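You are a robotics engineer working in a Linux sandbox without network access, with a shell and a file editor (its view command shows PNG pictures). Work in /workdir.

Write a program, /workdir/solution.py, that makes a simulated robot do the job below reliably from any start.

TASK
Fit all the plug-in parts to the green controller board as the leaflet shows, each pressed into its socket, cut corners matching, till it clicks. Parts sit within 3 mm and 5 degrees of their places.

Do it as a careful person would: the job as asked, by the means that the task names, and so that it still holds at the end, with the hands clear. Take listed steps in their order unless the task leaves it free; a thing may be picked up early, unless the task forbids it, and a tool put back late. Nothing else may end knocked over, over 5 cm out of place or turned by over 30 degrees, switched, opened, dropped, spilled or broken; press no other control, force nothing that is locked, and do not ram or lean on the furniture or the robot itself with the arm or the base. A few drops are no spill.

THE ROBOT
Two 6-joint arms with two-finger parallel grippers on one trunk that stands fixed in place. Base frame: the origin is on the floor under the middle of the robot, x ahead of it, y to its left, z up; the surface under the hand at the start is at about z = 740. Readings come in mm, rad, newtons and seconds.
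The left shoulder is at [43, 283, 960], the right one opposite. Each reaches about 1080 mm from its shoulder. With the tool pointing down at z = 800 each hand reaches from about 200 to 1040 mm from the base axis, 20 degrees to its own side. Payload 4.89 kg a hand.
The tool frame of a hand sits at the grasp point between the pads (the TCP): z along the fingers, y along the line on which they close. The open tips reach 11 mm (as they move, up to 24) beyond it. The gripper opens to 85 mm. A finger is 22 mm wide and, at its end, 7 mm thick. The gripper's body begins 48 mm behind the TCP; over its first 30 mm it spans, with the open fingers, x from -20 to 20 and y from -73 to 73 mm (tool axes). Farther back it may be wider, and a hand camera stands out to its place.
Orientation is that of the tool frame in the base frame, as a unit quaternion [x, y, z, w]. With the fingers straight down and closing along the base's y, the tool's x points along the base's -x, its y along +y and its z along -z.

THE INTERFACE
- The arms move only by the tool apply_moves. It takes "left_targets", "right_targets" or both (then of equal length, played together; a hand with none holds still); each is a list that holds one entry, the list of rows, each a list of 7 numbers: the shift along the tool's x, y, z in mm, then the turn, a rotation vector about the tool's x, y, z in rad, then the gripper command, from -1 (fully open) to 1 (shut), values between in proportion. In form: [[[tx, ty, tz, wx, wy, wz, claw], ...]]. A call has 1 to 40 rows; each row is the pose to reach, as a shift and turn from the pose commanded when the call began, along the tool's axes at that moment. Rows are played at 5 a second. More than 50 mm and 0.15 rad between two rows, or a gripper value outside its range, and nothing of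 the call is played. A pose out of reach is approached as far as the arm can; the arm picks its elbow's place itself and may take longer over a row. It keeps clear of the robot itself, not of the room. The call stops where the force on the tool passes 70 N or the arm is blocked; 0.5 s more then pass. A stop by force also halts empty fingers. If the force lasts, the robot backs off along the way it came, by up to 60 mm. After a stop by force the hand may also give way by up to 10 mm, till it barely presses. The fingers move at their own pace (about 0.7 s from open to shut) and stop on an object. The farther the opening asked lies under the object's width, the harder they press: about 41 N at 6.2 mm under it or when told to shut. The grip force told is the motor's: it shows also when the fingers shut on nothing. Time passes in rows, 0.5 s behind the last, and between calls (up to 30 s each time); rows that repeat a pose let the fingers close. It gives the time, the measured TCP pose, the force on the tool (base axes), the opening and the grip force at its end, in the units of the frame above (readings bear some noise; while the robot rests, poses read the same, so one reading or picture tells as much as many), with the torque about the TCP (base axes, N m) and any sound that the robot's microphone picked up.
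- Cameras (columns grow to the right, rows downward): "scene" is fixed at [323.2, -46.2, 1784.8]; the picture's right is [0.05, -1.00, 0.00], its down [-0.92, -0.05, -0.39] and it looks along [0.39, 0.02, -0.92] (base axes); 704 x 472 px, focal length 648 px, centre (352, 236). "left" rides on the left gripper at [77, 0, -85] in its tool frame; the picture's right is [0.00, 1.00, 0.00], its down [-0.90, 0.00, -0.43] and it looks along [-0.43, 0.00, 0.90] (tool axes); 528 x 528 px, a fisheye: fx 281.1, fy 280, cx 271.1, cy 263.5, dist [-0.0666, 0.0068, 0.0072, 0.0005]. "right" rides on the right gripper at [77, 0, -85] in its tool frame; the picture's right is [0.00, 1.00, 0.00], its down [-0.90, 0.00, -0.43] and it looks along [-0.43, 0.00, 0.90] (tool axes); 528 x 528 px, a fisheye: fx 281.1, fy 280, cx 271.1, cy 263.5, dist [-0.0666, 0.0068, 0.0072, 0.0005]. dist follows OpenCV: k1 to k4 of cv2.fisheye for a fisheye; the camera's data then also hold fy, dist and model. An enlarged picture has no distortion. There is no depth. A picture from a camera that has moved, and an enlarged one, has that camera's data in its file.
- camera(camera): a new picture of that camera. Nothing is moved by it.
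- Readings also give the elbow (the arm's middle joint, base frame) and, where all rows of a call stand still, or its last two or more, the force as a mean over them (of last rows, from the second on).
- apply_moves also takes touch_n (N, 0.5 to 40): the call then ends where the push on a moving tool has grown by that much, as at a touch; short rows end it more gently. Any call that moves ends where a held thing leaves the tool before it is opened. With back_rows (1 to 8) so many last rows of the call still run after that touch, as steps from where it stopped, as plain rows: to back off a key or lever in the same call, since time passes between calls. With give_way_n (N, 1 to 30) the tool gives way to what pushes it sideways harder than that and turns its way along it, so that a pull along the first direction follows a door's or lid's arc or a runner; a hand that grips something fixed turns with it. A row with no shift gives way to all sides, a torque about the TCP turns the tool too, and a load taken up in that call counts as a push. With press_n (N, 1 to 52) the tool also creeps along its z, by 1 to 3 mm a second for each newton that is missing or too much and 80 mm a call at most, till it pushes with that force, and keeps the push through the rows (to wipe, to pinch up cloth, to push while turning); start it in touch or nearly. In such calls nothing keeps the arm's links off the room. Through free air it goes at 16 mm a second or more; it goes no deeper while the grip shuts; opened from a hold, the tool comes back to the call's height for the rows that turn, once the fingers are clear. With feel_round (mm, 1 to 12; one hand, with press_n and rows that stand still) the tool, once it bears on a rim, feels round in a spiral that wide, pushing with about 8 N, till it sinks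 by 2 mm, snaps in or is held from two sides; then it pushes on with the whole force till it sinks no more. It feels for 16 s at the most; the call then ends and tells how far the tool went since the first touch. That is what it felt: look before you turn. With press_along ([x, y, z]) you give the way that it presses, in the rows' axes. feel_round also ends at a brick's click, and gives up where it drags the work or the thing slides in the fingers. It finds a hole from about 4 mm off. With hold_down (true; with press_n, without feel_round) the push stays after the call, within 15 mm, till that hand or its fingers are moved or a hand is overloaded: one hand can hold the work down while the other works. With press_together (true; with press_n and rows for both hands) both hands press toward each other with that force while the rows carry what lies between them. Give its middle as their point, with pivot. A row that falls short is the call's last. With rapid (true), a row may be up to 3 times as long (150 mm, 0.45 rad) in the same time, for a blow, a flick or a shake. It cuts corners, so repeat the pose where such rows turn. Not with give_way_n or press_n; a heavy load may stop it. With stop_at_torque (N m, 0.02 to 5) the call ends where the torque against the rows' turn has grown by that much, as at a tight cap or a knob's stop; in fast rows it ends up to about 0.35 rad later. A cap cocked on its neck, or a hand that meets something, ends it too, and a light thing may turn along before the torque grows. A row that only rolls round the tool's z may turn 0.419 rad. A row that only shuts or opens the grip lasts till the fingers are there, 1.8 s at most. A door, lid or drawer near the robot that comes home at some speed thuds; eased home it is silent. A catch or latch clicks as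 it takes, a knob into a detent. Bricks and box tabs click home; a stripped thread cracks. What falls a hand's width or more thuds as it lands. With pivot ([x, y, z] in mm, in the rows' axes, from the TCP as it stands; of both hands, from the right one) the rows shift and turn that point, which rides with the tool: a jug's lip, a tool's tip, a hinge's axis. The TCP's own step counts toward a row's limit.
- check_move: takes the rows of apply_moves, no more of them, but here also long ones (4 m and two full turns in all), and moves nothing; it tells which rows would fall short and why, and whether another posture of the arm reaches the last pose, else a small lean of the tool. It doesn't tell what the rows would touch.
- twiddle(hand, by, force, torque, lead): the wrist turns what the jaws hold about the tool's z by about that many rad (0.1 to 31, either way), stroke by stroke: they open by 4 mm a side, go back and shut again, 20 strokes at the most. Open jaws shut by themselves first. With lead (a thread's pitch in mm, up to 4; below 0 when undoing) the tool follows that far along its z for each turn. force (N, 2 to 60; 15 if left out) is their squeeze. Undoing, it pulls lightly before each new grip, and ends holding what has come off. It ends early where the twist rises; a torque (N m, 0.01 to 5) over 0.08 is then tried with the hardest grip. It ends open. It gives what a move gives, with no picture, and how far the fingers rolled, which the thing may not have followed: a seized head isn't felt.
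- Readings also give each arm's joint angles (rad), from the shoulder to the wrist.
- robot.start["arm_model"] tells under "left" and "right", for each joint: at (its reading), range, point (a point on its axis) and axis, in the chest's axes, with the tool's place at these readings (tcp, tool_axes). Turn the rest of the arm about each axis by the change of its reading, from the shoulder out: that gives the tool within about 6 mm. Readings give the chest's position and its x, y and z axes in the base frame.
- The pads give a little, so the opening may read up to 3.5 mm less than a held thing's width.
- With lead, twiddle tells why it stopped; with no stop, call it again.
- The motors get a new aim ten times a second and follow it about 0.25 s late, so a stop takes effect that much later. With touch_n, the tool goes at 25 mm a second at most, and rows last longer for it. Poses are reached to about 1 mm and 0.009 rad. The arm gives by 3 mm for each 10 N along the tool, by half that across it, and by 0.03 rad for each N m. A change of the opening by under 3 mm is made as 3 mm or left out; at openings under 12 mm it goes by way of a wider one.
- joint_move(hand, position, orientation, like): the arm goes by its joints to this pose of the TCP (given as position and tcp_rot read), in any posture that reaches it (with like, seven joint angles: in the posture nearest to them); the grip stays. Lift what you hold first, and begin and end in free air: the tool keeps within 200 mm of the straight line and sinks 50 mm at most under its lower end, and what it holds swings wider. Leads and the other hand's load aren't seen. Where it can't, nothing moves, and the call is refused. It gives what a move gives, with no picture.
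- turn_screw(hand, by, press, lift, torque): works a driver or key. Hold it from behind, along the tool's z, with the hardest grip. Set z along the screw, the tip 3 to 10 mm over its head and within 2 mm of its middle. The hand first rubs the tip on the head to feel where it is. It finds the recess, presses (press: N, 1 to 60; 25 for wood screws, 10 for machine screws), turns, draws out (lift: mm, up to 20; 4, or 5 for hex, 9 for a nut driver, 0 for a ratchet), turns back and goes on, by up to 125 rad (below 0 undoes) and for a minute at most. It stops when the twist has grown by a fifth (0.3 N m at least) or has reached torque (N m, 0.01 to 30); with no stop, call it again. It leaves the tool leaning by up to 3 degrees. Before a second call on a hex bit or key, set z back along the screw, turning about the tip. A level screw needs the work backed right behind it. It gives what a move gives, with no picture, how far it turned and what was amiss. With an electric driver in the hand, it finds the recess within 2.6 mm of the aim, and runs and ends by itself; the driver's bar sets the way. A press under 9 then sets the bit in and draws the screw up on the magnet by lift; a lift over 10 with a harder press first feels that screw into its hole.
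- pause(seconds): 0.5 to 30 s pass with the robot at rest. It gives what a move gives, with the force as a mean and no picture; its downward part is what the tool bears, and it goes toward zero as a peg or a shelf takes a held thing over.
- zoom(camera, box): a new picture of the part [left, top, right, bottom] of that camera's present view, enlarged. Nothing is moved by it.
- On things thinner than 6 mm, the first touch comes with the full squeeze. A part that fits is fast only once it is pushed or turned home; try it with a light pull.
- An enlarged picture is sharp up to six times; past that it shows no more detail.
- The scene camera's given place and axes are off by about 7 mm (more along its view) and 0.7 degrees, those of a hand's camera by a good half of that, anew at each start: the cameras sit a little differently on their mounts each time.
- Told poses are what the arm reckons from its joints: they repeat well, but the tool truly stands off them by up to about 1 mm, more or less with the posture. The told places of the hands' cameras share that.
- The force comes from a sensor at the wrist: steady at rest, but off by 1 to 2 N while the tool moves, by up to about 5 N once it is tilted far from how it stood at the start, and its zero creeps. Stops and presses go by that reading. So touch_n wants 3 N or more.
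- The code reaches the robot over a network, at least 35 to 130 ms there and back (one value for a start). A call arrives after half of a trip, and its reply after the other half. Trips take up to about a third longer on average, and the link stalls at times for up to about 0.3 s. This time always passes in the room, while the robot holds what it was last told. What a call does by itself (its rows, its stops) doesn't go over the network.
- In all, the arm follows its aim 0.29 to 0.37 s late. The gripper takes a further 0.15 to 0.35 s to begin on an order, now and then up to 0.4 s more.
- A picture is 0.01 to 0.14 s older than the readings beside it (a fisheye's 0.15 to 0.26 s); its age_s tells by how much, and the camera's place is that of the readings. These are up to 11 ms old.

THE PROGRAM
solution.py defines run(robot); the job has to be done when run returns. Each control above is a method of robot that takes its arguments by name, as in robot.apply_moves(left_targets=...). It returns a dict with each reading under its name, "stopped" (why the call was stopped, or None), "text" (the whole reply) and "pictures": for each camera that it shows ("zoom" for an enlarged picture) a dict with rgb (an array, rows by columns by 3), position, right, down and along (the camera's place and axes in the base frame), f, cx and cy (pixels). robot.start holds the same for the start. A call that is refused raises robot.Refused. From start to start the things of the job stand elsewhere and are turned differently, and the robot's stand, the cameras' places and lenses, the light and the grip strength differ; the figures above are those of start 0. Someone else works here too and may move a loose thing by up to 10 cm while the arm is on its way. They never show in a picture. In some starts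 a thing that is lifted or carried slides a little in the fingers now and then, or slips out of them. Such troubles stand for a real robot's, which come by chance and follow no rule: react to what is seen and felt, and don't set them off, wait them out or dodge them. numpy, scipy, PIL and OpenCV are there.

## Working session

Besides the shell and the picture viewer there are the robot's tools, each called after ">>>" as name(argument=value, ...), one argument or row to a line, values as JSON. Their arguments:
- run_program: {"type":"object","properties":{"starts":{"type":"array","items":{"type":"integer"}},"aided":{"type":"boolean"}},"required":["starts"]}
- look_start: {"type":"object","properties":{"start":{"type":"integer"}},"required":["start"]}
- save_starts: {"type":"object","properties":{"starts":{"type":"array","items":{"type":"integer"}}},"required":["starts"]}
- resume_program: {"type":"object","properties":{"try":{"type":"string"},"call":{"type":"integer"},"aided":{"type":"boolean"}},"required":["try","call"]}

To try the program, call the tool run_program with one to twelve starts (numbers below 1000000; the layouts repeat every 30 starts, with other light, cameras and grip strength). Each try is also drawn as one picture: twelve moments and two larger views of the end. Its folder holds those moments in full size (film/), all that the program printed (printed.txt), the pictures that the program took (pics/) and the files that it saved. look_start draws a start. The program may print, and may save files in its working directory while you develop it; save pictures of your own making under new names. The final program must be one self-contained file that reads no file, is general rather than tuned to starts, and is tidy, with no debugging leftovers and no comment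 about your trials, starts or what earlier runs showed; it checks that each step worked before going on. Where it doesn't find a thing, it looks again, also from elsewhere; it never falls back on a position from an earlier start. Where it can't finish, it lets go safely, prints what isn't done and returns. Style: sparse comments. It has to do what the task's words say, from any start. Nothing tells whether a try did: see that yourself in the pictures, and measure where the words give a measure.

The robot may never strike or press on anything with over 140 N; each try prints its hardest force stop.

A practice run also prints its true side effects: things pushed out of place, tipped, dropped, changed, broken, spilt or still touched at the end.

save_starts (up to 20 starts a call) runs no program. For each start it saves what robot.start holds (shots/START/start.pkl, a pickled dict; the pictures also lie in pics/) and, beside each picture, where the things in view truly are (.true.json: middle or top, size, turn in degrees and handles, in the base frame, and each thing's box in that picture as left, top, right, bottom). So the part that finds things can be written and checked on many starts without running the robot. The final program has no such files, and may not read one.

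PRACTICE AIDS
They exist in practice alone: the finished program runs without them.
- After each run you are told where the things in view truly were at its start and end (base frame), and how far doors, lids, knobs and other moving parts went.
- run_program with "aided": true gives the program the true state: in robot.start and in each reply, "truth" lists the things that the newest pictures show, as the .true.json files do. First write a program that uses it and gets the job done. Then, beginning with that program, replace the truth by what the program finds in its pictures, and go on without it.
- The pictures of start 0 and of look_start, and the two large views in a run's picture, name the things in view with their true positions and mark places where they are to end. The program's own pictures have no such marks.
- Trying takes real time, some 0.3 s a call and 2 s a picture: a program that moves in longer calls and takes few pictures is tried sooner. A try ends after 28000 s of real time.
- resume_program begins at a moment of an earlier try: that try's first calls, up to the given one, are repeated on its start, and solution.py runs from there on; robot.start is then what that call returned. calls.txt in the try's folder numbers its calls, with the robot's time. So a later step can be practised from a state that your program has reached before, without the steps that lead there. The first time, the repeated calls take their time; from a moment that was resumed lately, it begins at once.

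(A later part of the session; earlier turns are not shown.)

```bash
cd /workdir; ls; ls src dev; wc -l src/*.py; cat src/a_geometry.py src/b_models.py
```

```text
dev
pics
runs
shots
solution.py
src
start0
dev:
ba.py
base0.py
base1.py
build.py
cal0.pkl
cols.py
core.py
dat.py
fitboard.py
fitparts.py
kin.py
lib.py
mont.py
t1.py
t2.py
t3.py
t4.py
t5.py
t6.py
tri.py
x_survey.py

src:
a_geometry.py
b_models.py
c_view.py
d_pose.py
e_arm.py
f_board.py
g_scene.py
h_plan.py
i_job.py
  160 src/a_geometry.py
   80 src/b_models.py
   98 src/c_view.py
  195 src/d_pose.py
  137 src/e_arm.py
   52 src/f_board.py
  205 src/g_scene.py
  227 src/h_plan.py
   13 src/i_job.py
 1167 total
from functools import cache

import cv2
import numpy as np
from numpy.lib.stride_tricks import sliding_window_view
from scipy import ndimage, sparse
from scipy.spatial import ConvexHull
from scipy.spatial.transform import Rotation

EX, EY, EZ = np.eye(3)
rad = np.radians


def rot(vector):
    return cv2.Rodrigues(np.array(vector, float))[0]


def rotvec(R):
    return Rotation.from_matrix(R).as_rotvec()


def unit(v):
    return v / np.maximum(np.linalg.norm(v, axis=-1, keepdims=True), 1e-9)


def angle(a, b):
    return np.arccos(np.clip(np.dot(a, b), -1, 1))


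def swing(a, b):
    """The least rotation that takes direction a to direction b."""
    return rot(unit(np.cross(a, b)) * angle(a, b))


class Pose:
    def __init__(self, R, p):
        self.R, self.p = np.array(R, float), np.array(p, float)

    def __call__(self, points):
        return points @ self.R.T + self.p

    def __mul__(self, other):
        return Pose(self.R @ other.R, self(other.p))

    def inv(self):
        return Pose(self.R.T, -self.p @ self.R)

    def moved(self, shift):
        return Pose(self.R, self.p + shift)


def outline(w, d, cut=0.0):
    """A rectangle; its two corners on the +y side are cut off."""
    x, y = w / 2, d / 2
    back = [(x, y - cut), (x - cut, y), (cut - x, y), (-x, y - cut)] if cut else [(x, y), (-x, y)]
    return np.array([(-x, -y), (x, -y)] + back)


def circle(r, n=20):
    a = np.arange(n) * 2 * np.pi / n
    return r * np.c_[np.cos(a), np.sin(a)]


def stack(*layers, at=(0, 0)):
    return np.vstack([np.c_[ring + at, np.full(len(ring), float(z))] for ring, z in layers])


def box(w, d, z0, z1, at=(0, 0)):
    return stack((outline(w, d), z0), (outline(w, d), z1), at=at)


def cylinder(r, z0, z1, at=(0, 0)):
    return stack((circle(r), z0), (circle(r), z1), at=at)


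def dome(r, z0, z1):
    cap = [(circle(r * np.cos(a)), z1 - r + r * np.sin(a)) for a in rad([0, 20, 40, 60, 80])]
    return stack((circle(r), z0), *cap)


def plug(w, d, cut, height=7.0, lead=1.0):
    full = outline(w, d, cut)
    return stack((outline(w - 2 * lead, d - 2 * lead, cut and cut - 0.6 * lead), 0), (full, lead), (full, height))


def along_ring(ring, z, step):
    """Points and tangents along a closed polygon, clear of its corners."""
    points, tangents = [], []
    for a, b in zip(ring, np.roll(ring, -1, 0)):
        n = max(1, round(np.linalg.norm(b - a) / step))
        points.append(a + np.outer((np.arange(n) + 0.5) / n, b - a))
        tangents.append(np.tile(unit(b - a), (n, 1)))
    points, tangents = np.vstack(points), np.vstack(tangents)
    return np.c_[points, np.full(len(points), float(z))], np.c_[tangents, np.zeros(len(points))]


def hidden(points, eye, hulls):
    """Which points have one of the convex hulls between them and the eye."""
    ray = unit(eye - points)
    covered = np.zeros(len(points), bool)
    for planes in hulls:
        rate = ray @ planes[:, :3].T
        t = -(points @ planes[:, :3].T + planes[:, 3]) / np.where(np.abs(rate) < 1e-9, 1e-9, rate)
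        enter = np.where(rate <= -1e-9, t, 0).max(1).clip(0)
        covered |= np.where(rate > -1e-9, t, np.inf).min(1) > enter + 0.15
    return covered


def planes_of(vertices):
    return np.unique(ConvexHull(vertices).equations.round(5), axis=0)


class Shape:
    """Convex solids, each (material, vertices), sampled along their edges and over their faces."""

    def __init__(self, solids, marks=(), step=1.2):
        self.solids = list(solids)
        self.hulls = [planes_of(v) for _, v in solids]
        self.corners = np.vstack([v for _, v in solids])
        self.size = np.ptp(self.corners, axis=0)
        edges, faces = [], []
        for k, (material, vertices) in enumerate([*solids, *marks]):
            hull = ConvexHull(vertices)
            normals = hull.equations[:, :3]
            for i, (simplex, neighbours) in enumerate(zip(hull.simplices, hull.neighbors)):
                for corner, j in enumerate(neighbours):
                    if j > i and normals[i] @ normals[j] < 0.9999:
                        a, b = vertices[np.delete(simplex, corner)]
                        length = np.linalg.norm(b - a)
                        n = max(1, round(length / step))
                        edges += [[*(a + (b - a) * (m + 0.5) / n), *unit(b - a), *normals[i], *normals[j], length / n, k]
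                                  for m in range(n)]
                if k < len(solids):
                    a, b, c = vertices[simplex]
                    n = int(np.linalg.norm(np.cross(b - a, c - a)) / 2 + (i * 0.618) % 1)
                    uv = np.outer(np.arange(n) + i, [0.7549, 0.5698]) % 1
                    uv = np.where(uv.sum(1, keepdims=True) > 1, 1 - uv, uv)
                    faces += [[*p, *normals[i], k] for p in a + uv @ [b - a, c - a]]
        edges, faces = np.array(edges), np.array(faces)
        self.point, self.tangent, self.side_a, self.side_b = np.split(edges[:, :12], 4, 1)
        self.length, self.owner = edges[:, 12], edges[:, 13].astype(int)
        self.crease = (self.side_a * self.side_b).sum(1) < 0.85
        self.skin, self.skin_normal, self.skin_owner = faces[:, :3], faces[:, 3:6], faces[:, 6].astype(int)

    def edges_seen(self, eye, screens=()):
        """Indices of the edge samples seen from the eye, and which of them lie on a solid's outline."""
        ray = eye - self.point
        a, b = (ray * self.side_a).sum(1) > 0, (ray * self.side_b).sum(1) > 0
        index = np.flatnonzero((a ^ b) | (a & b & self.crease))
        index = index[~hidden(self.point[index], eye, [*self.hulls, *screens])]
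        return index, (a ^ b)[index]

    def skin_seen(self, eye, screens=()):
        """Indices of the face samples seen from the eye, and how squarely they face it."""
        facing = (unit(eye - self.skin) * self.skin_normal).sum(1)
        index = np.flatnonzero(facing > 0.1)
        index = index[~hidden(self.skin[index], eye, [*self.hulls, *screens])]
        return index, facing[index]


class Kind(Shape):
    """A plug-in part. Its frame: origin in the middle, z up when fitted, cut corners toward +y."""

    def __init__(self, name, foot, cut, solids, marks):
        drop = EZ * max(v[:, 2].max() for _, v in solids) / 2
        super().__init__([(m, v - drop) for m, v in solids], [('mark', v - drop) for v in marks])
        self.name, self.keyed = name, cut > 0
        self.rim = outline(foot[0] + 5.2, foot[1] + 5.2, cut and cut + 1.55)
        self.material = np.array([MATERIALS.index(m) for m, _ in solids])
        self.colour = solids[-1][0]
        self.foot = -drop
        self.shoulder = self.solids[-1][1][:, 2].min()
        self.rests = self.resting_normals()
        self.radius = np.linalg.norm(self.corners, axis=1).max()

    def resting_normals(self):
        """For each side of the part, its up direction when it lies on that side."""
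        planes = planes_of(self.corners)
        rests = []
        for down in (-EY, EY, -EX, EX, -EZ, EZ):
            reach = planes[:, :3] @ down
            rests.append(-planes[np.argmin(np.where(reach > 0.01, -planes[:, 3] / np.maximum(reach, 0.01), np.inf)), :3])
        return rests


def block(name, colour, size, foot, cut, marks=()):
    solids = [(colour, plug(*foot, cut)), (colour, box(*size[:2], PLUG, size[2]))]
    return Kind(name, foot, cut, solids, marks)


def terminal(name, colour, ways):
    width = 7.6 * ways
    screws = [cylinder(2.7, 23.9, 24.2, at=(7.6 * (i + 0.5) - width / 2, 0)) for i in range(ways)]
    return block(name, colour, (width, 14.8, 24), (width - 4.5, 10.5), 3, screws)


def module(name, colour, pcb, foot, cut, body, marks=()):
    solids = [('cream', plug(*foot, cut)), ('cream', box(foot[0] + 4.5, foot[1] + 4.3, PLUG, 11)),
              ('pcb', box(*pcb, 11, 12.5)), (colour, body)]
    return Kind(name, foot, cut, solids, marks)


def lamp(colour):
    return module(colour + ' lamp', colour, (17, 16), (10.5, 8.5), 2.6, dome(7.3, 12.5, 31.5))


# For each material: the two ends of its range of log(R/G), log(B/G), a tolerance, and limits of its log brightness.
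TINTS = {
    'table': ((-0.27, 0.17), (-0.35, 0.21), 0.08, 3.5, 6), 'grey': ((0, 0), (-0.04, 0.03), 0.09, 4.3, 6),
    'white': ((0.02, -0.02), (-0.03, 0.02), 0.09, 4.7, 6), 'black': ((0, 0), (-0.05, 0.03), 0.12, 0, 4.9),
    'cream': ((0, -0.04), (-0.04, -0.14), 0.11, 4.3, 6), 'pcb': ((-0.22, -0.1), (-0.85, -0.5), 0.17, 0, 5.3),
    'green': ((-0.32, -0.24), (-1.3, -0.85), 0.2, 3.8, 6), 'red': ((0.45, -0.03), (1.5, -0.1), 0.2, 0, 6),
    'orange': ((0.3, -0.3), (0.72, -0.9), 0.17, 0, 6), 'yellow': ((0.1, -0.5), (0.22, -2), 0.17, 0, 6),
    'blue': ((-0.22, 0.38), (-0.55, 0.7), 0.15, 0, 6)}
MATERIALS = list(TINTS)
PLUG = 7.0
KINDS = {k.name: k for k in [
    block('timer', 'grey', (39.8, 14.6, 32.6), (35.4, 10.5), 3, [cylinder(4, 32.5, 33.6, at=(12.3, 0))]),
    module('buzzer', 'black', (25, 24), (14.5, 10.5), 3, cylinder(11.5, 12.5, 25.7),
           [box(4.2, 0.9, 25.6, 25.8, at=(7, 0)), box(0.9, 4.2, 25.6, 25.8, at=(7, 0))]),
    module('relay', 'blue', (25, 19), (18.5, 8.5), 2.6, box(18.8, 15.4, 12.5, 27.9)),
    block('orange fuse', 'orange', (25.9, 11.6, 24), (21.4, 7.4), 0),
    block('red fuse', 'red', (25.9, 11.6, 24), (21.4, 7.4), 0),
    lamp('red'), lamp('yellow'), lamp('green'),
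    block('coding block', 'white', (14.9, 12.6, 24.9), (10.5, 8.5), 0),
    terminal('orange terminal', 'orange', 2), terminal('grey terminal', 'grey', 4), terminal('green terminal', 'green', 3)]}

# The leaflet's steps in order: socket label, part, and the socket's place on the board
# (x to the right, y toward the cut corners, z = 0 at the sockets' rims).
PLAN = [
    ('BZ1', 'buzzer', 96, 48), ('TIMER', 'timer', -88, 48),
    ('K1', 'relay', -30, 48), ('K2', 'relay', 9, 48), ('K3', 'relay', 48, 48),
    ('F2', 'red fuse', -64, 0), ('F1', 'orange fuse', -102, 0),
    ('GREEN 1', 'green lamp', 28, 0), ('GREEN 2', 'green lamp', 55, 0),
    ('YELLOW 1', 'yellow lamp', 1, 0), ('YELLOW 2', 'yellow lamp', 109, 0),
    ('RED 1', 'red lamp', -26, 0), ('RED 2', 'red lamp', 82, 0),
    ('CALL KEYS', 'grey terminal', 6, -48), ('12 V IN', 'orange terminal', -34, -48), ('CODE', 'coding block', -106, -48),
    ('OUT A', 'green terminal', 54, -48), ('OUT B', 'green terminal', 98, -48)]
```

```bash
cd /workdir; cat src/c_view.py src/d_pose.py
```

```text
def chroma(log):
    """Redness, blueness and brightness of logarithmic RGB values."""
    return np.stack([log[..., 0] - log[..., 1], log[..., 2] - log[..., 1], log.mean(-1)], -1)


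def likeness(colours, material):
    """From 0 to 1: how well colours, as chroma gives them, suit a material."""
    a, b, tolerance, darkest, lightest = TINTS[material]
    along, offset = np.subtract(b, a), colours[..., :2] - a
    offset -= (offset @ along / (along @ along)).clip(0, 1)[..., None] * along
    light = colours[..., 2]
    inside = (np.minimum(light - darkest, lightest - light) / 0.3 + 0.5).clip(0, 1)
    return (np.exp(-((offset ** 2).sum(-1) / tolerance ** 2) ** 2) * inside).astype('f')


class View:
    """An enlarged picture, with the place that it was taken from and the fingers that hide part of it."""

    def __init__(self, picture, camera, screens=()):
        U, _, V = np.linalg.svd(np.array([picture['right'], picture['down'], picture['along']]).T)
        self.told = Pose(U @ V, picture['position'])
        self.f, self.centre = picture['f'], np.array([picture['cx'], picture['cy']])
        self.camera, self.screens = camera, screens
        self.log = cv2.GaussianBlur(np.log(picture['rgb'].astype('f') + 20), (0, 0), 0.8)

    @property
    def pose(self):
        return self.told * self.camera.mount

    @property
    def eye(self):
        return self.told(self.camera.mount.p)

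    def project(self, points):
        q = self.pose.inv()(points)
        return self.centre + self.f * q[..., :2] / np.maximum(q[..., 2:], 1)

    def frames(self, points, border=3):
        pixels = self.project(points)
        return ((pixels > border) & (pixels < np.array(self.log.shape[1::-1]) - 1 - border)).all(-1)

    def shows(self, points, border=3):
        return self.frames(points, border) & ~hidden(points, self.eye, self.screens)

    def pixel_size(self, point):
        return np.linalg.norm(point - self.eye) / self.f

    def sample(self, points, image=None):
        """The picture's values at a two-dimensional array of points."""
        return cv2.remap(self.log if image is None else image, self.project(points).astype('f'), None,
                         cv2.INTER_LINEAR, borderMode=cv2.BORDER_REPLICATE)

    def patch(self, points, step):
        """Like sample, for points on a grid that may be coarser than the pixels."""
        blur = 0.4 * step / self.pixel_size(points.mean((0, 1)))
        return self.sample(points, cv2.GaussianBlur(self.log, (0, 0), blur) if blur > 0.6 else None)

    def colours(self, points, step):
        return chroma(self.patch(points, step)) - [*self.camera.cast, 0]

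    def find_edges(self, points, tangents, reach, sign=0):
        """For each point: the direction across its edge, and the offset and contrast of the nearest real edge."""
        across = unit(np.cross(tangents, self.eye - points))
        pixel = self.pixel_size(points.mean(0))
        step = max(0.7 * pixel, reach / 12, 0.12)
        n = int(np.ceil(reach / step)) + 2
        t = np.arange(-n, n + 1) * step
        line = points[:, None] + across[:, None] * t[:, None]
        values = sum(self.sample(line + tangents[:, None] * k * max(0.35, pixel)) for k in (-1, 0, 1)) / 3
        change = values[:, 2:] - values[:, :-2]
        slope = (sign * change.sum(2)).clip(0) if sign else np.linalg.norm(change, axis=2)
        before, here, after, t = slope[:, :-2], slope[:, 1:-1], slope[:, 2:], t[2:-2]
        peak = (here >= before) & (here >= after)
        best = np.arange(len(points)), (peak * np.sqrt(here) * np.exp(-(t / max(reach, step)) ** 2)).argmax(1)
        a, b, c = before[best], here[best], after[best]
        return across, t[best[1]] + step * ((a - c) / (2 * (a - 2 * b + c) - 1e-9)).clip(-0.5, 0.5), b * peak[best]


def robust_step(J, r, weight, scale, prior, pull):
    """Solves J x = r, discounting misfits beyond scale, with x drawn toward pull by the weights prior."""
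    x, w = np.zeros(J.shape[1]), weight / 2
    for _ in range(6):
        x = np.linalg.solve(J.T @ (J * w[:, None]) + np.diag(prior), J.T @ (w * r) + prior * pull)
        w = weight / (1 + ((J @ x - r) / scale) ** 2)
    return x


def plane_grid(frame, half_x, half_y, step=1.0):
    """Points of a frame's xy plane: rows run along its x, columns along its y."""
    x, y = np.meshgrid(np.arange(-half_x, half_x + step / 2, step), np.arange(-half_y, half_y + step / 2, step),
                       indexing='ij')
    return frame(np.stack([x, y, 0 * x], -1))


def level(position, yaw=0.0):
    return Pose(rot(EZ * yaw), position)


def sphere(n):
    k = np.arange(n) + 0.5
    z, a = 1 - 2 * k / n, k * np.pi * (3 - 5 ** 0.5)
    return np.c_[np.sqrt(1 - z * z) * np.cos(a), np.sqrt(1 - z * z) * np.sin(a), z]


def rotations(ups, turns):
    """Rotations that raise each of the directions ups, at so many turns about the vertical."""
    raised = [swing(up, EZ) if up[2] > -0.999 else rot(EX * np.pi) for up in ups]
    return np.array([rot(EZ * 2 * np.pi * k / turns) @ R for R in raised for k in range(turns)])


SIGHT_LINES = sphere(240)
ANY_ROTATION = rotations([up for up in sphere(200) if up[1] >= 0], 30)
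HALF_TURN = Pose(rot(EZ * np.pi), np.zeros(3))
EDGE_WORTH, SAMPLES, CELL = 3.0, 72, 1.5


def edge_weights(shape, index, on_outline, ray):
    return shape.length[index] * np.linalg.norm(np.cross(shape.tangent[index], ray), axis=1) * np.where(on_outline, 1, 0.6)


def even_choice(weights):
    total = np.cumsum(weights)
    return np.searchsorted(total, (np.arange(SAMPLES) + 0.5) * total[-1] / SAMPLES), np.full(SAMPLES, total[-1] / SAMPLES)


@cache
def sights(kind):
    """From every side: indices of seen edge samples, of seen face samples, and what each is worth."""
    found = []
    for ray in SIGHT_LINES:
        edges, on_outline = kind.edges_seen(ray * 250)
        skin, facing = kind.skin_seen(ray * 250)
        i, length = even_choice(edge_weights(kind, edges, on_outline, ray))
        j, area = even_choice(facing)
        found.append((edges[i], skin[j], np.r_[length * EDGE_WORTH, area]))
    return [np.array(column) for column in zip(*found)]


class Sighting:
    """What a view shows round a point, resampled on a plane that faces the camera."""
    HALF, STEP = 48.0, CELL / 2

    def __init__(self, view, centre):
        self.view, self.distance = view, np.linalg.norm(view.eye - centre)
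        self.frame = Pose(swing(EZ, unit(view.eye - centre)), centre)
        grid = plane_grid(self.frame, self.HALF, self.HALF, self.STEP)
        self.shown = view.shows(grid.reshape(-1, 3)).reshape(grid.shape[:2])
        self.colours = view.colours(grid, self.STEP)
        bins = tuple(np.moveaxis(((self.colours + [1.5, 2, -3]) / [0.05, 0.05, 0.08]).astype(int).clip(0, 59), 2, 0))
        around = view.frames(grid) & (np.linalg.norm(grid - centre, axis=2) > 27)
        counts = np.zeros((60, 60, 60), 'f')
        np.add.at(counts, tuple(b[around] for b in bins), 1 / max(around.sum(), 500))
        common = (ndimage.uniform_filter(counts, 3)[bins] * 27 / 0.08).clip(0, 1)
        self.background = np.maximum(common, likeness(self.colours, 'table'))
        self.vote = cache(self.vote)
        self.edges = cache(self.edges)

    def flatten(self, local):
        return local[..., :2] * (self.distance / (self.distance - local[..., 2:]))

    def vote(self, material):
        return (likeness(self.colours, MATERIALS[material]) - self.background - 0.2) * self.shown

    def edges(self):
        """Edge strength for eight directions."""
        a, b, light = np.moveaxis(self.colours, 2, 0)
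        image = np.dstack([a * 0.8, b * 0.8, light * 1.7]).astype('f')
        gx, gy = cv2.Sobel(image, -1, 0, 1) / 4, cv2.Sobel(image, -1, 1, 0) / 4
        total = np.linalg.norm(np.dstack([gx, gy]), axis=2) + 1e-6
        maps = []
        for turn in np.arange(8) * np.pi / 8:
            share = np.linalg.norm(gy * np.cos(turn) - gx * np.sin(turn), axis=2) / total
            maps.append(((share ** 8 * total / (total + 0.12) - 0.2) * self.shown).astype('f'))
        return maps

    def rough_scores(self, kind, turns, centres):
        """Scores of a kind at each rotation, for each of that rotation's centres."""
        local = self.frame.R.T @ turns
        edges, skin, worth = (table[(local[:, 2] @ SIGHT_LINES.T).argmax(1)] for table in sights(kind))
        points = np.concatenate([kind.point[edges], kind.skin[skin]], 1) @ local.transpose(0, 2, 1)
        tangents = kind.tangent[edges] @ local.transpose(0, 2, 1)
        materials, slot = np.unique(kind.material, return_inverse=True)
        channel = np.c_[np.round(np.arctan2(tangents[..., 1], tangents[..., 0]) * 8 / np.pi).astype(int) % 8,
                        8 + slot[kind.skin_owner[skin]]]
        half, play = int(kind.radius / CELL) + 1, 13
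        cell = np.round(self.flatten(points) / CELL).astype(int).clip(-half, half) + half
        size, margin = 2 * half + 1, round(self.HALF / CELL) - half - play
        maps = np.array([cv2.GaussianBlur(m.astype('f'), (0, 0), 1.0)[::2, ::2] for m in [*self.edges(), *map(self.vote, materials)]])
        windows = sliding_window_view(maps[:, margin:len(maps[0]) - margin, margin:len(maps[0]) - margin], (2 * play + 1,) * 2, (1, 2))
        column = (channel * size + cell[..., 0]) * size + cell[..., 1]
        templates = sparse.csr_matrix((worth.ravel().astype('f'), column.ravel(), np.arange(len(turns) + 1) * 2 * SAMPLES),
                                      (len(turns), len(maps) * size * size))
        scores = templates @ windows.reshape(templates.shape[1], -1)
        shift = np.round(self.flatten(self.frame.inv()(centres)) / CELL).astype(int).clip(-play, play) + play
        return np.take_along_axis(scores, shift[..., 0] * (2 * play + 1) + shift[..., 1], 1)

    def assess(self, kind, pose):
        """Edge length that is matched and that is in sight; likewise the colour votes and their area."""
        eye = pose.inv()(self.view.eye)
        points, tangents, weights = edges_in(self.view, kind, pose)
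        if len(points) < 10:
            return np.zeros(4)
        _, offset, contrast = self.view.find_edges(points, tangents, 1.0)
        tolerance = 0.3 + 0.35 * self.view.pixel_size(pose.p)
        matched = weights @ (contrast / (contrast + 0.03) * np.exp(-(offset / tolerance) ** 2))
        index, facing = kind.skin_seen(eye)
        cell = np.round((self.flatten((self.frame.inv() * pose)(kind.skin[index])) + self.HALF) / self.STEP).astype(int)
        i, j = cell.clip(0, len(self.shown) - 1).T
        material = kind.material[kind.skin_owner[index]]
        votes = sum((self.vote(m)[i, j] * facing)[material == m].sum() for m in set(material))
        return np.array([matched, weights.sum(), votes, facing @ self.shown[i, j]])


def edges_in(view, shape, pose):
    eye = pose.inv()(view.eye)
    index, on_outline = shape.edges_seen(eye)
    points = pose(shape.point[index])
    shown = view.shows(points)
    return points[shown], shape.tangent[index[shown]] @ pose.R.T, edge_weights(shape, index, on_outline, unit(eye))[shown]


def refine(shape, pose, views, slack, axes=np.eye(3), reaches=(2.5, 1.6, 1.0, 0.7)):
    """Moves a pose onto the edges in the views; slack says how far it may go along and about the axes."""
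    start, shifts = pose, np.zeros((len(views), 3))
    prior = np.r_[slack, [0.4 if len(views) > 1 else 0.01] * shifts.size] ** -2.0
    for reach in reaches:
        blocks = [np.zeros((0, len(prior) + 2))]
        for k, view in enumerate(views):
            points, tangents, weights = edges_in(view, shape, pose.moved(shifts[k]))
            if len(points) > 10:
                across, offset, contrast = view.find_edges(points, tangents, reach)
                J = np.zeros((len(points), len(prior)))
                J[:, :3], J[:, 3:6], J[:, 6 + 3 * k:9 + 3 * k] = across @ axes, np.cross(points - pose.p, across) @ axes, across
                trust = weights * contrast / (contrast + 0.08) / (0.35 + 0.5 * view.pixel_size(pose.p)) ** 2
                blocks.append(np.c_[J, offset, trust])
        A = np.vstack(blocks)
        pull = np.r_[(start.p - pose.p) @ axes, rotvec(start.R @ pose.R.T) @ axes, -shifts.ravel()]
        x = robust_step(A[:, :-2], A[:, -2], A[:, -1], reach / 3, prior, pull)
        pose, shifts = Pose(rot(axes @ x[3:6]) @ pose.R, pose.p + axes @ x[:3]), shifts + x[6:].reshape(-1, 3)
    return pose, shifts


class Fit:
    """A kind of part at the pose, near a first guess, that suits the sightings best."""

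    def __init__(self, kind, guess, sightings, slack, **options):
        self.kind = kind
        self.pose, shifts = refine(kind, guess, [s.view for s in sightings], slack, **options)
        matched, length, votes, area = np.mean([s.assess(kind, self.pose.moved(d)) for s, d in zip(sightings, shifts)], 0)
        self.score = EDGE_WORTH * (matched - 0.35 * length) + votes - 12 * np.mean(shifts ** 2)
        self.edge_share, self.colour_share = matched / max(length, 20), votes / max(area, 50)
        self.quality = self.edge_share + self.colour_share / 2


def guesses(kind, sightings, floors, resting, keep):
    """The likeliest poses round the sightings' centre, the part's lowest point at one of the heights floors."""
    turns = rotations(np.array(kind.rests)[[0, 2, 4, 5]], 36) if resting else ANY_ROTATION
    grid = plane_grid(level(sightings[0].frame.p * [1, 1, 0]), 12, 12, CELL if resting else 2).reshape(-1, 3)
    grid = np.vstack([grid + EZ * z for z in floors])
    centres = (grid - EZ * (turns[:, 2] @ kind.corners.T).min(1)[:, None, None]).astype('f')
    scores = sum(s.rough_scores(kind, turns, centres) for s in sightings) / len(sightings)
    best, found = scores.max(1), []
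    for _ in range(keep):
        k = best.argmax()
        found.append((best[k], Pose(turns[k], centres[k, scores[k].argmax()])))
        for same in (turns[k], turns[k] @ HALF_TURN.R):
            best[(turns * same).sum((1, 2)) > 1 + 2 * np.cos(rad(25))] = -np.inf
    return found


def sightings_of(views, centre, most=3):
    """The sharpest of the views that show a place, from well separate points."""
    chosen = []
    for view in sorted(views, key=lambda v: v.pixel_size(centre)):
        if (view.shows(centre[None], 18 / view.pixel_size(centre))[0] and len(chosen) < most
                and all(np.linalg.norm(view.eye - other.eye) > 25 for other in chosen)):
            chosen.append(view)
    return [Sighting(view, centre) for view in chosen]


def best_fit(kind, sightings, floors, thorough):
    """The best pose of a kind, lying on a side or, where the ground is uneven or thorough is asked, tilted."""
    flat = len(floors) == 1
    rough = guesses(kind, sightings, floors, True, 3)
    fits = [Fit(kind, pose, sightings, (9, 9, 1 if flat else 4, 0.02, 0.02, 0.5))
            for score, pose in rough if score > 0.6 * rough[0][0] or pose is rough[0][1]]
    best = max(fits, key=lambda f: f.score)
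    if (thorough and best.quality < 0.95) or (not flat and best.quality > 0.4):
        tilted = [Fit(kind, pose, sightings, (9, 9, 4, 0.3, 0.3, 0.3)) for _, pose in guesses(kind, sightings, floors, False, 4)]
        best = max([best] + [f for f in tilted if f.score > best.score + 15], key=lambda f: f.score)
    return best
```

```bash
cd /workdir; cat src/e_arm.py src/f_board.py
```

```text
DOWN = np.diag([-1.0, 1.0, -1.0])
LENS = np.array([77.0, 0.0, -85.0])
OPEN = 85.2


def attitude(yaw, tilt=(0, 0, 0)):
    return rot(tilt) @ rot(EZ * yaw) @ DOWN


def yaw_and_tilt(R):
    lean = swing(-EZ, R[:, 2])
    turn = lean.T @ R @ DOWN
    return np.arctan2(turn[1, 0], turn[0, 0]), rotvec(lean)


def tip_reach(opening):
    """How far the fingertips reach beyond the TCP."""
    return np.interp(opening, [17, 30, 42, 55, 70, OPEN], [24, 23.3, 22, 20, 16.3, 11])


def fingers(opening):
    tip, y = tip_reach(opening), opening / 2
    solids = []
    for side in (-1, 1):
        solids += [box(22, 7, tip - 6, tip, (0, side * (y + 3.5))), box(22, 13, tip - 38, tip - 6, (0, side * (y + 6.5))),
                   np.vstack([box(30, 22, tip - 42, tip - 38, (0, side * (y + 11))),
                              box(40, 33, tip - 56, tip - 43, (0, side * (y + 16.5))),
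                              box(40, 50, -80, -55, (0, side * 45))])]
    return solids


def gripper(opening):
    return fingers(opening) + [box(40, 146, -100, -48), cylinder(42, -200, -90), box(82, 46, -120, -81, (61, 0)),
                               box(30, 36, -125, -81, (-40, 0))]


class Camera:
    """A hand camera: its lens, how it truly sits on its mount, and its colour cast."""

    def __init__(self, picture):
        self.f = np.array([picture['f'], picture['fy']])
        self.centre, self.dist = np.array([picture['cx'], picture['cy']]), picture['dist']
        self.size = len(picture['rgb'])
        self.axes = np.array([picture['right'], picture['down'], picture['along']]).T
        self.mount = Pose(np.eye(3), np.zeros(3))
        self.cast = np.zeros(2)

    def box(self, ray, spread):
        """The square of the fisheye picture that lies within an angle of a ray, given in the camera's axes."""
        off = angle(unit(ray), EZ)
        middle = self.centre + self.f * unit(ray[:2]) * off * (1 + self.dist @ off ** np.array([2, 4, 6, 8]))
        half = np.clip(self.f[0] * spread, self.size / 12, self.size * 0.43)
        middle = middle.clip(half, self.size - half)
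        return [int(v) for v in (*(middle - half), *(middle + half))]


class Hand:
    def __init__(self, robot, side):
        self.robot, self.side = robot, side
        self.opening = OPEN
        self.read(robot.start)
        self.camera = Camera(robot.start['pictures'][side])
        self.camera_axes = self.pose.R.T @ self.camera.axes
        model = robot.start['arm_model'][side]
        base, shoulder, elbow, outer, inner = np.array(model['point'])[[0, 1, 3, 4, 5]]
        across, bend = np.array(model['axis'])[[1, 5]]
        wrist = inner + bend * ((model['tcp'] - inner) @ bend)
        self.base = base + robot.start['chest position']
        self.upper = np.linalg.norm(np.cross(elbow - shoulder, across))
        self.fore = np.linalg.norm(np.cross(outer - elbow, across))
        self.offset, self.neck = (wrist - base) @ across, np.linalg.norm(wrist - inner)
        self.length = np.linalg.norm(model['tcp'] - wrist)
        self.roll_limit = model['range'][-1][1] - 0.08

    def read(self, reply):
        self.reply = reply
        self.pose = Pose(Rotation.from_quat(reply[self.side + '_tcp_rot']).as_matrix(), reply[self.side + '_position'])
        self.width, self.force = reply[self.side + '_grip_width'], np.array(reply[self.side + '_wrist_force'])

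    def posture(self, poses):
        """For tool poses: which are in reach, the wrist's roll, and points along the arm's outer links."""
        R, p = np.array([q.R for q in poses]), np.array([q.p for q in poses])
        wrist = p - self.length * R[..., 2]
        r = wrist - self.base
        heading = np.arctan2(r[:, 1], r[:, 0]) - np.arcsin((self.offset / np.hypot(r[:, 0], r[:, 1])).clip(-1, 1))
        ahead = np.c_[np.cos(heading), np.sin(heading), 0 * heading]
        across = np.cross(EZ, ahead)
        bend = unit(np.cross(R[..., 2], across))
        inner = wrist - self.neck * bend
        outer = inner - self.offset * across
        span = np.linalg.norm(outer - self.base, axis=1)
        rise = np.arctan2((outer - self.base)[:, 2], ((outer - self.base) * ahead).sum(1))
        rise += np.arccos(((span ** 2 + self.upper ** 2 - self.fore ** 2) / (2 * span * self.upper)).clip(-1, 1))
        elbow = self.base + self.upper * (ahead * np.cos(rise)[:, None] + EZ * np.sin(rise)[:, None])
        roll = np.arctan2(-(bend * R[..., 1]).sum(1), -(bend * R[..., 0]).sum(1))
        fine = ((span > 230) & (span < self.upper + self.fore - 15) & (np.abs(roll) < self.roll_limit)
                & (np.abs((R[..., 2] * across).sum(1)) < 0.88))
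        links = [wrist, inner, outer] + [outer + (elbow - outer) * k for k in (0.2, 0.4, 0.6, 0.8, 1.0)]
        return fine, roll, np.stack(links, 1)

    def between(self, a, b, step=45.0):
        """Poses along the straight way from a to b, turning the way round that the wrist can."""
        (yaw_a, tilt_a), (yaw_b, tilt_b) = yaw_and_tilt(a.R), yaw_and_tilt(b.R)
        roll_a, roll_b = self.posture([a, b])[1]
        yaw_b += 2 * np.pi * np.round((roll_b - roll_a - yaw_b + yaw_a) / (2 * np.pi))
        turn = np.hypot(yaw_b - yaw_a, np.linalg.norm(tilt_b - tilt_a))
        n = int(max(np.linalg.norm(b.p - a.p) / step, turn / 0.135)) + 1
        return [Pose(attitude(yaw_a + (yaw_b - yaw_a) * k, tilt_a + (tilt_b - tilt_a) * k), a.p + (b.p - a.p) * k)
                for k in np.arange(1, n + 1) / n]

    def rows(self, poses):
        here, claw = self.pose.inv(), float(np.clip(1 - 2 * self.opening / OPEN, -1, 1))
        rows = [[*map(float, (here * q).p), *map(float, rotvec((here * q).R)), claw] for q in poses]
        return {self.side + '_targets': [rows]}

    def play(self, poses, **options):
        """Goes through the poses; returns why it stopped early, or None."""
        for first in range(0, len(poses), 38):
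            self.read(self.robot.apply_moves(**self.rows(poses[first:first + 38]), **options))
            if self.reply['stopped']:
                return self.reply['stopped']
        return None

    def go(self, goal, step=45.0, rest=1, **options):
        return self.play(self.between(self.pose, goal, step) + [goal] * rest, **options)

    def grip(self, opening):
        self.opening = opening
        return self.play([self.pose] * 2)

    def view(self, point, radius):
        ray = self.camera_axes.T @ (self.pose.inv()(point) - LENS)
        box = self.camera.box(ray, np.arctan(radius / np.linalg.norm(ray)))
        picture = self.robot.zoom(camera=self.side, box=box)['pictures']['zoom']
        return View(picture, self.camera, [planes_of(self.pose(solid)) for solid in fingers(self.width)])


RIM_HEIGHT = 27.5
BLACK_SOCKETS = ('TIMER', 'F1', 'F2')
CREAM_RIMS = [KINDS[name].rim + (x, y) for label, name, x, y in PLAN if label not in BLACK_SOCKETS]


def detail(image):
    return (image - cv2.GaussianBlur(image, (0, 0), 4)).clip(-0.3, 0.3)


def match_board(view, around, reach, turns, step=1.0):
    """Where near a pose the sockets' rims show best in a view: (score, pose)."""
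    grid = plane_grid(around, 136 + reach, 136 + reach, step)
    shown = view.shows(grid.reshape(-1, 3)).reshape(grid.shape[:2])
    image = detail(view.patch(grid, step)[..., 0]) * shown
    best, n = (-np.inf, around), round(136 / step)
    for turn in turns:
        pattern = np.zeros((2 * n + 1, 2 * n + 1), np.uint8)
        for rim in CREAM_RIMS:
            ring = (rim - unit(rim - rim.mean(0)) * 1.4) @ rot(EZ * turn)[:2, :2].T
            cv2.polylines(pattern, [((ring[:, ::-1] / step + n) * 16).astype(int)], True, 255, 1, cv2.LINE_AA, 4)
        pattern = detail(cv2.GaussianBlur(pattern.astype('f') / 255, (0, 0), 0.7))
        _, score, _, (j, i) = cv2.minMaxLoc(cv2.matchTemplate(image, pattern / np.abs(pattern).sum(), cv2.TM_CCORR))
        if score > best[0]:
            best = score, around * level([i * step - reach, j * step - reach, 0], turn)
    return best


def calibrate(camera, views, board, height_slack):
    """Fits the camera's mount and the board's pose to the sockets' rims in several views."""
    points, tangents = map(np.vstack, zip(*(along_ring(rim, 0, 2.5) for rim in CREAM_RIMS)))
    height = board.p[2]
    found = [match_board(view, board, 16, rad([-2, -1, 0, 1, 2]))[1] for view in views]
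    board = Pose(found[0].R, np.mean([f.p for f in found], 0))
    shifts = np.array([f.p - board.p for f in found])
    prior = np.r_[[4.0] * 3, [0.007] * 3, 100, 100, height_slack, 1, [0.4] * shifts.size] ** -2
    for reach in (2.5, 1.8, 1.2, 0.8, 0.8):
        blocks = []
        for k, view in enumerate(views):
            P = board(points) + shifts[k]
            across, offset, contrast = view.find_edges(P, tangents @ board.R.T, reach, sign=-1)
            J = np.zeros((len(P), len(prior)))
            J[:, :3], J[:, 3:6] = -across @ view.pose.R, -np.cross(P - view.eye, across) @ view.pose.R
            J[:, 6:9], J[:, 9], J[:, 10 + 3 * k:13 + 3 * k] = across, np.cross(P - board.p, across)[:, 2], across
            blocks.append(np.c_[J, np.where(contrast > 0.1, offset, 9)][view.shows(P)])
        A = np.vstack(blocks)
        pull = -np.r_[camera.mount.p, rotvec(camera.mount.R), 0, 0, board.p[2] - height, 0, shifts.ravel()]
        x = robust_step(A[:, :-1], A[:, -1], 8.0 * (A[:, -1] < 9), reach / 5, prior, pull)
        camera.mount = camera.mount * Pose(rot(x[3:6]), x[:3])
        board, shifts = Pose(rot(EZ * x[9]) @ board.R, board.p + x[6:9]), shifts + x[10:].reshape(-1, 3)
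    return board, np.mean(np.abs(A[:, -1]) < 0.4) > 0.5 and np.abs(shifts).max() < 2.5
```

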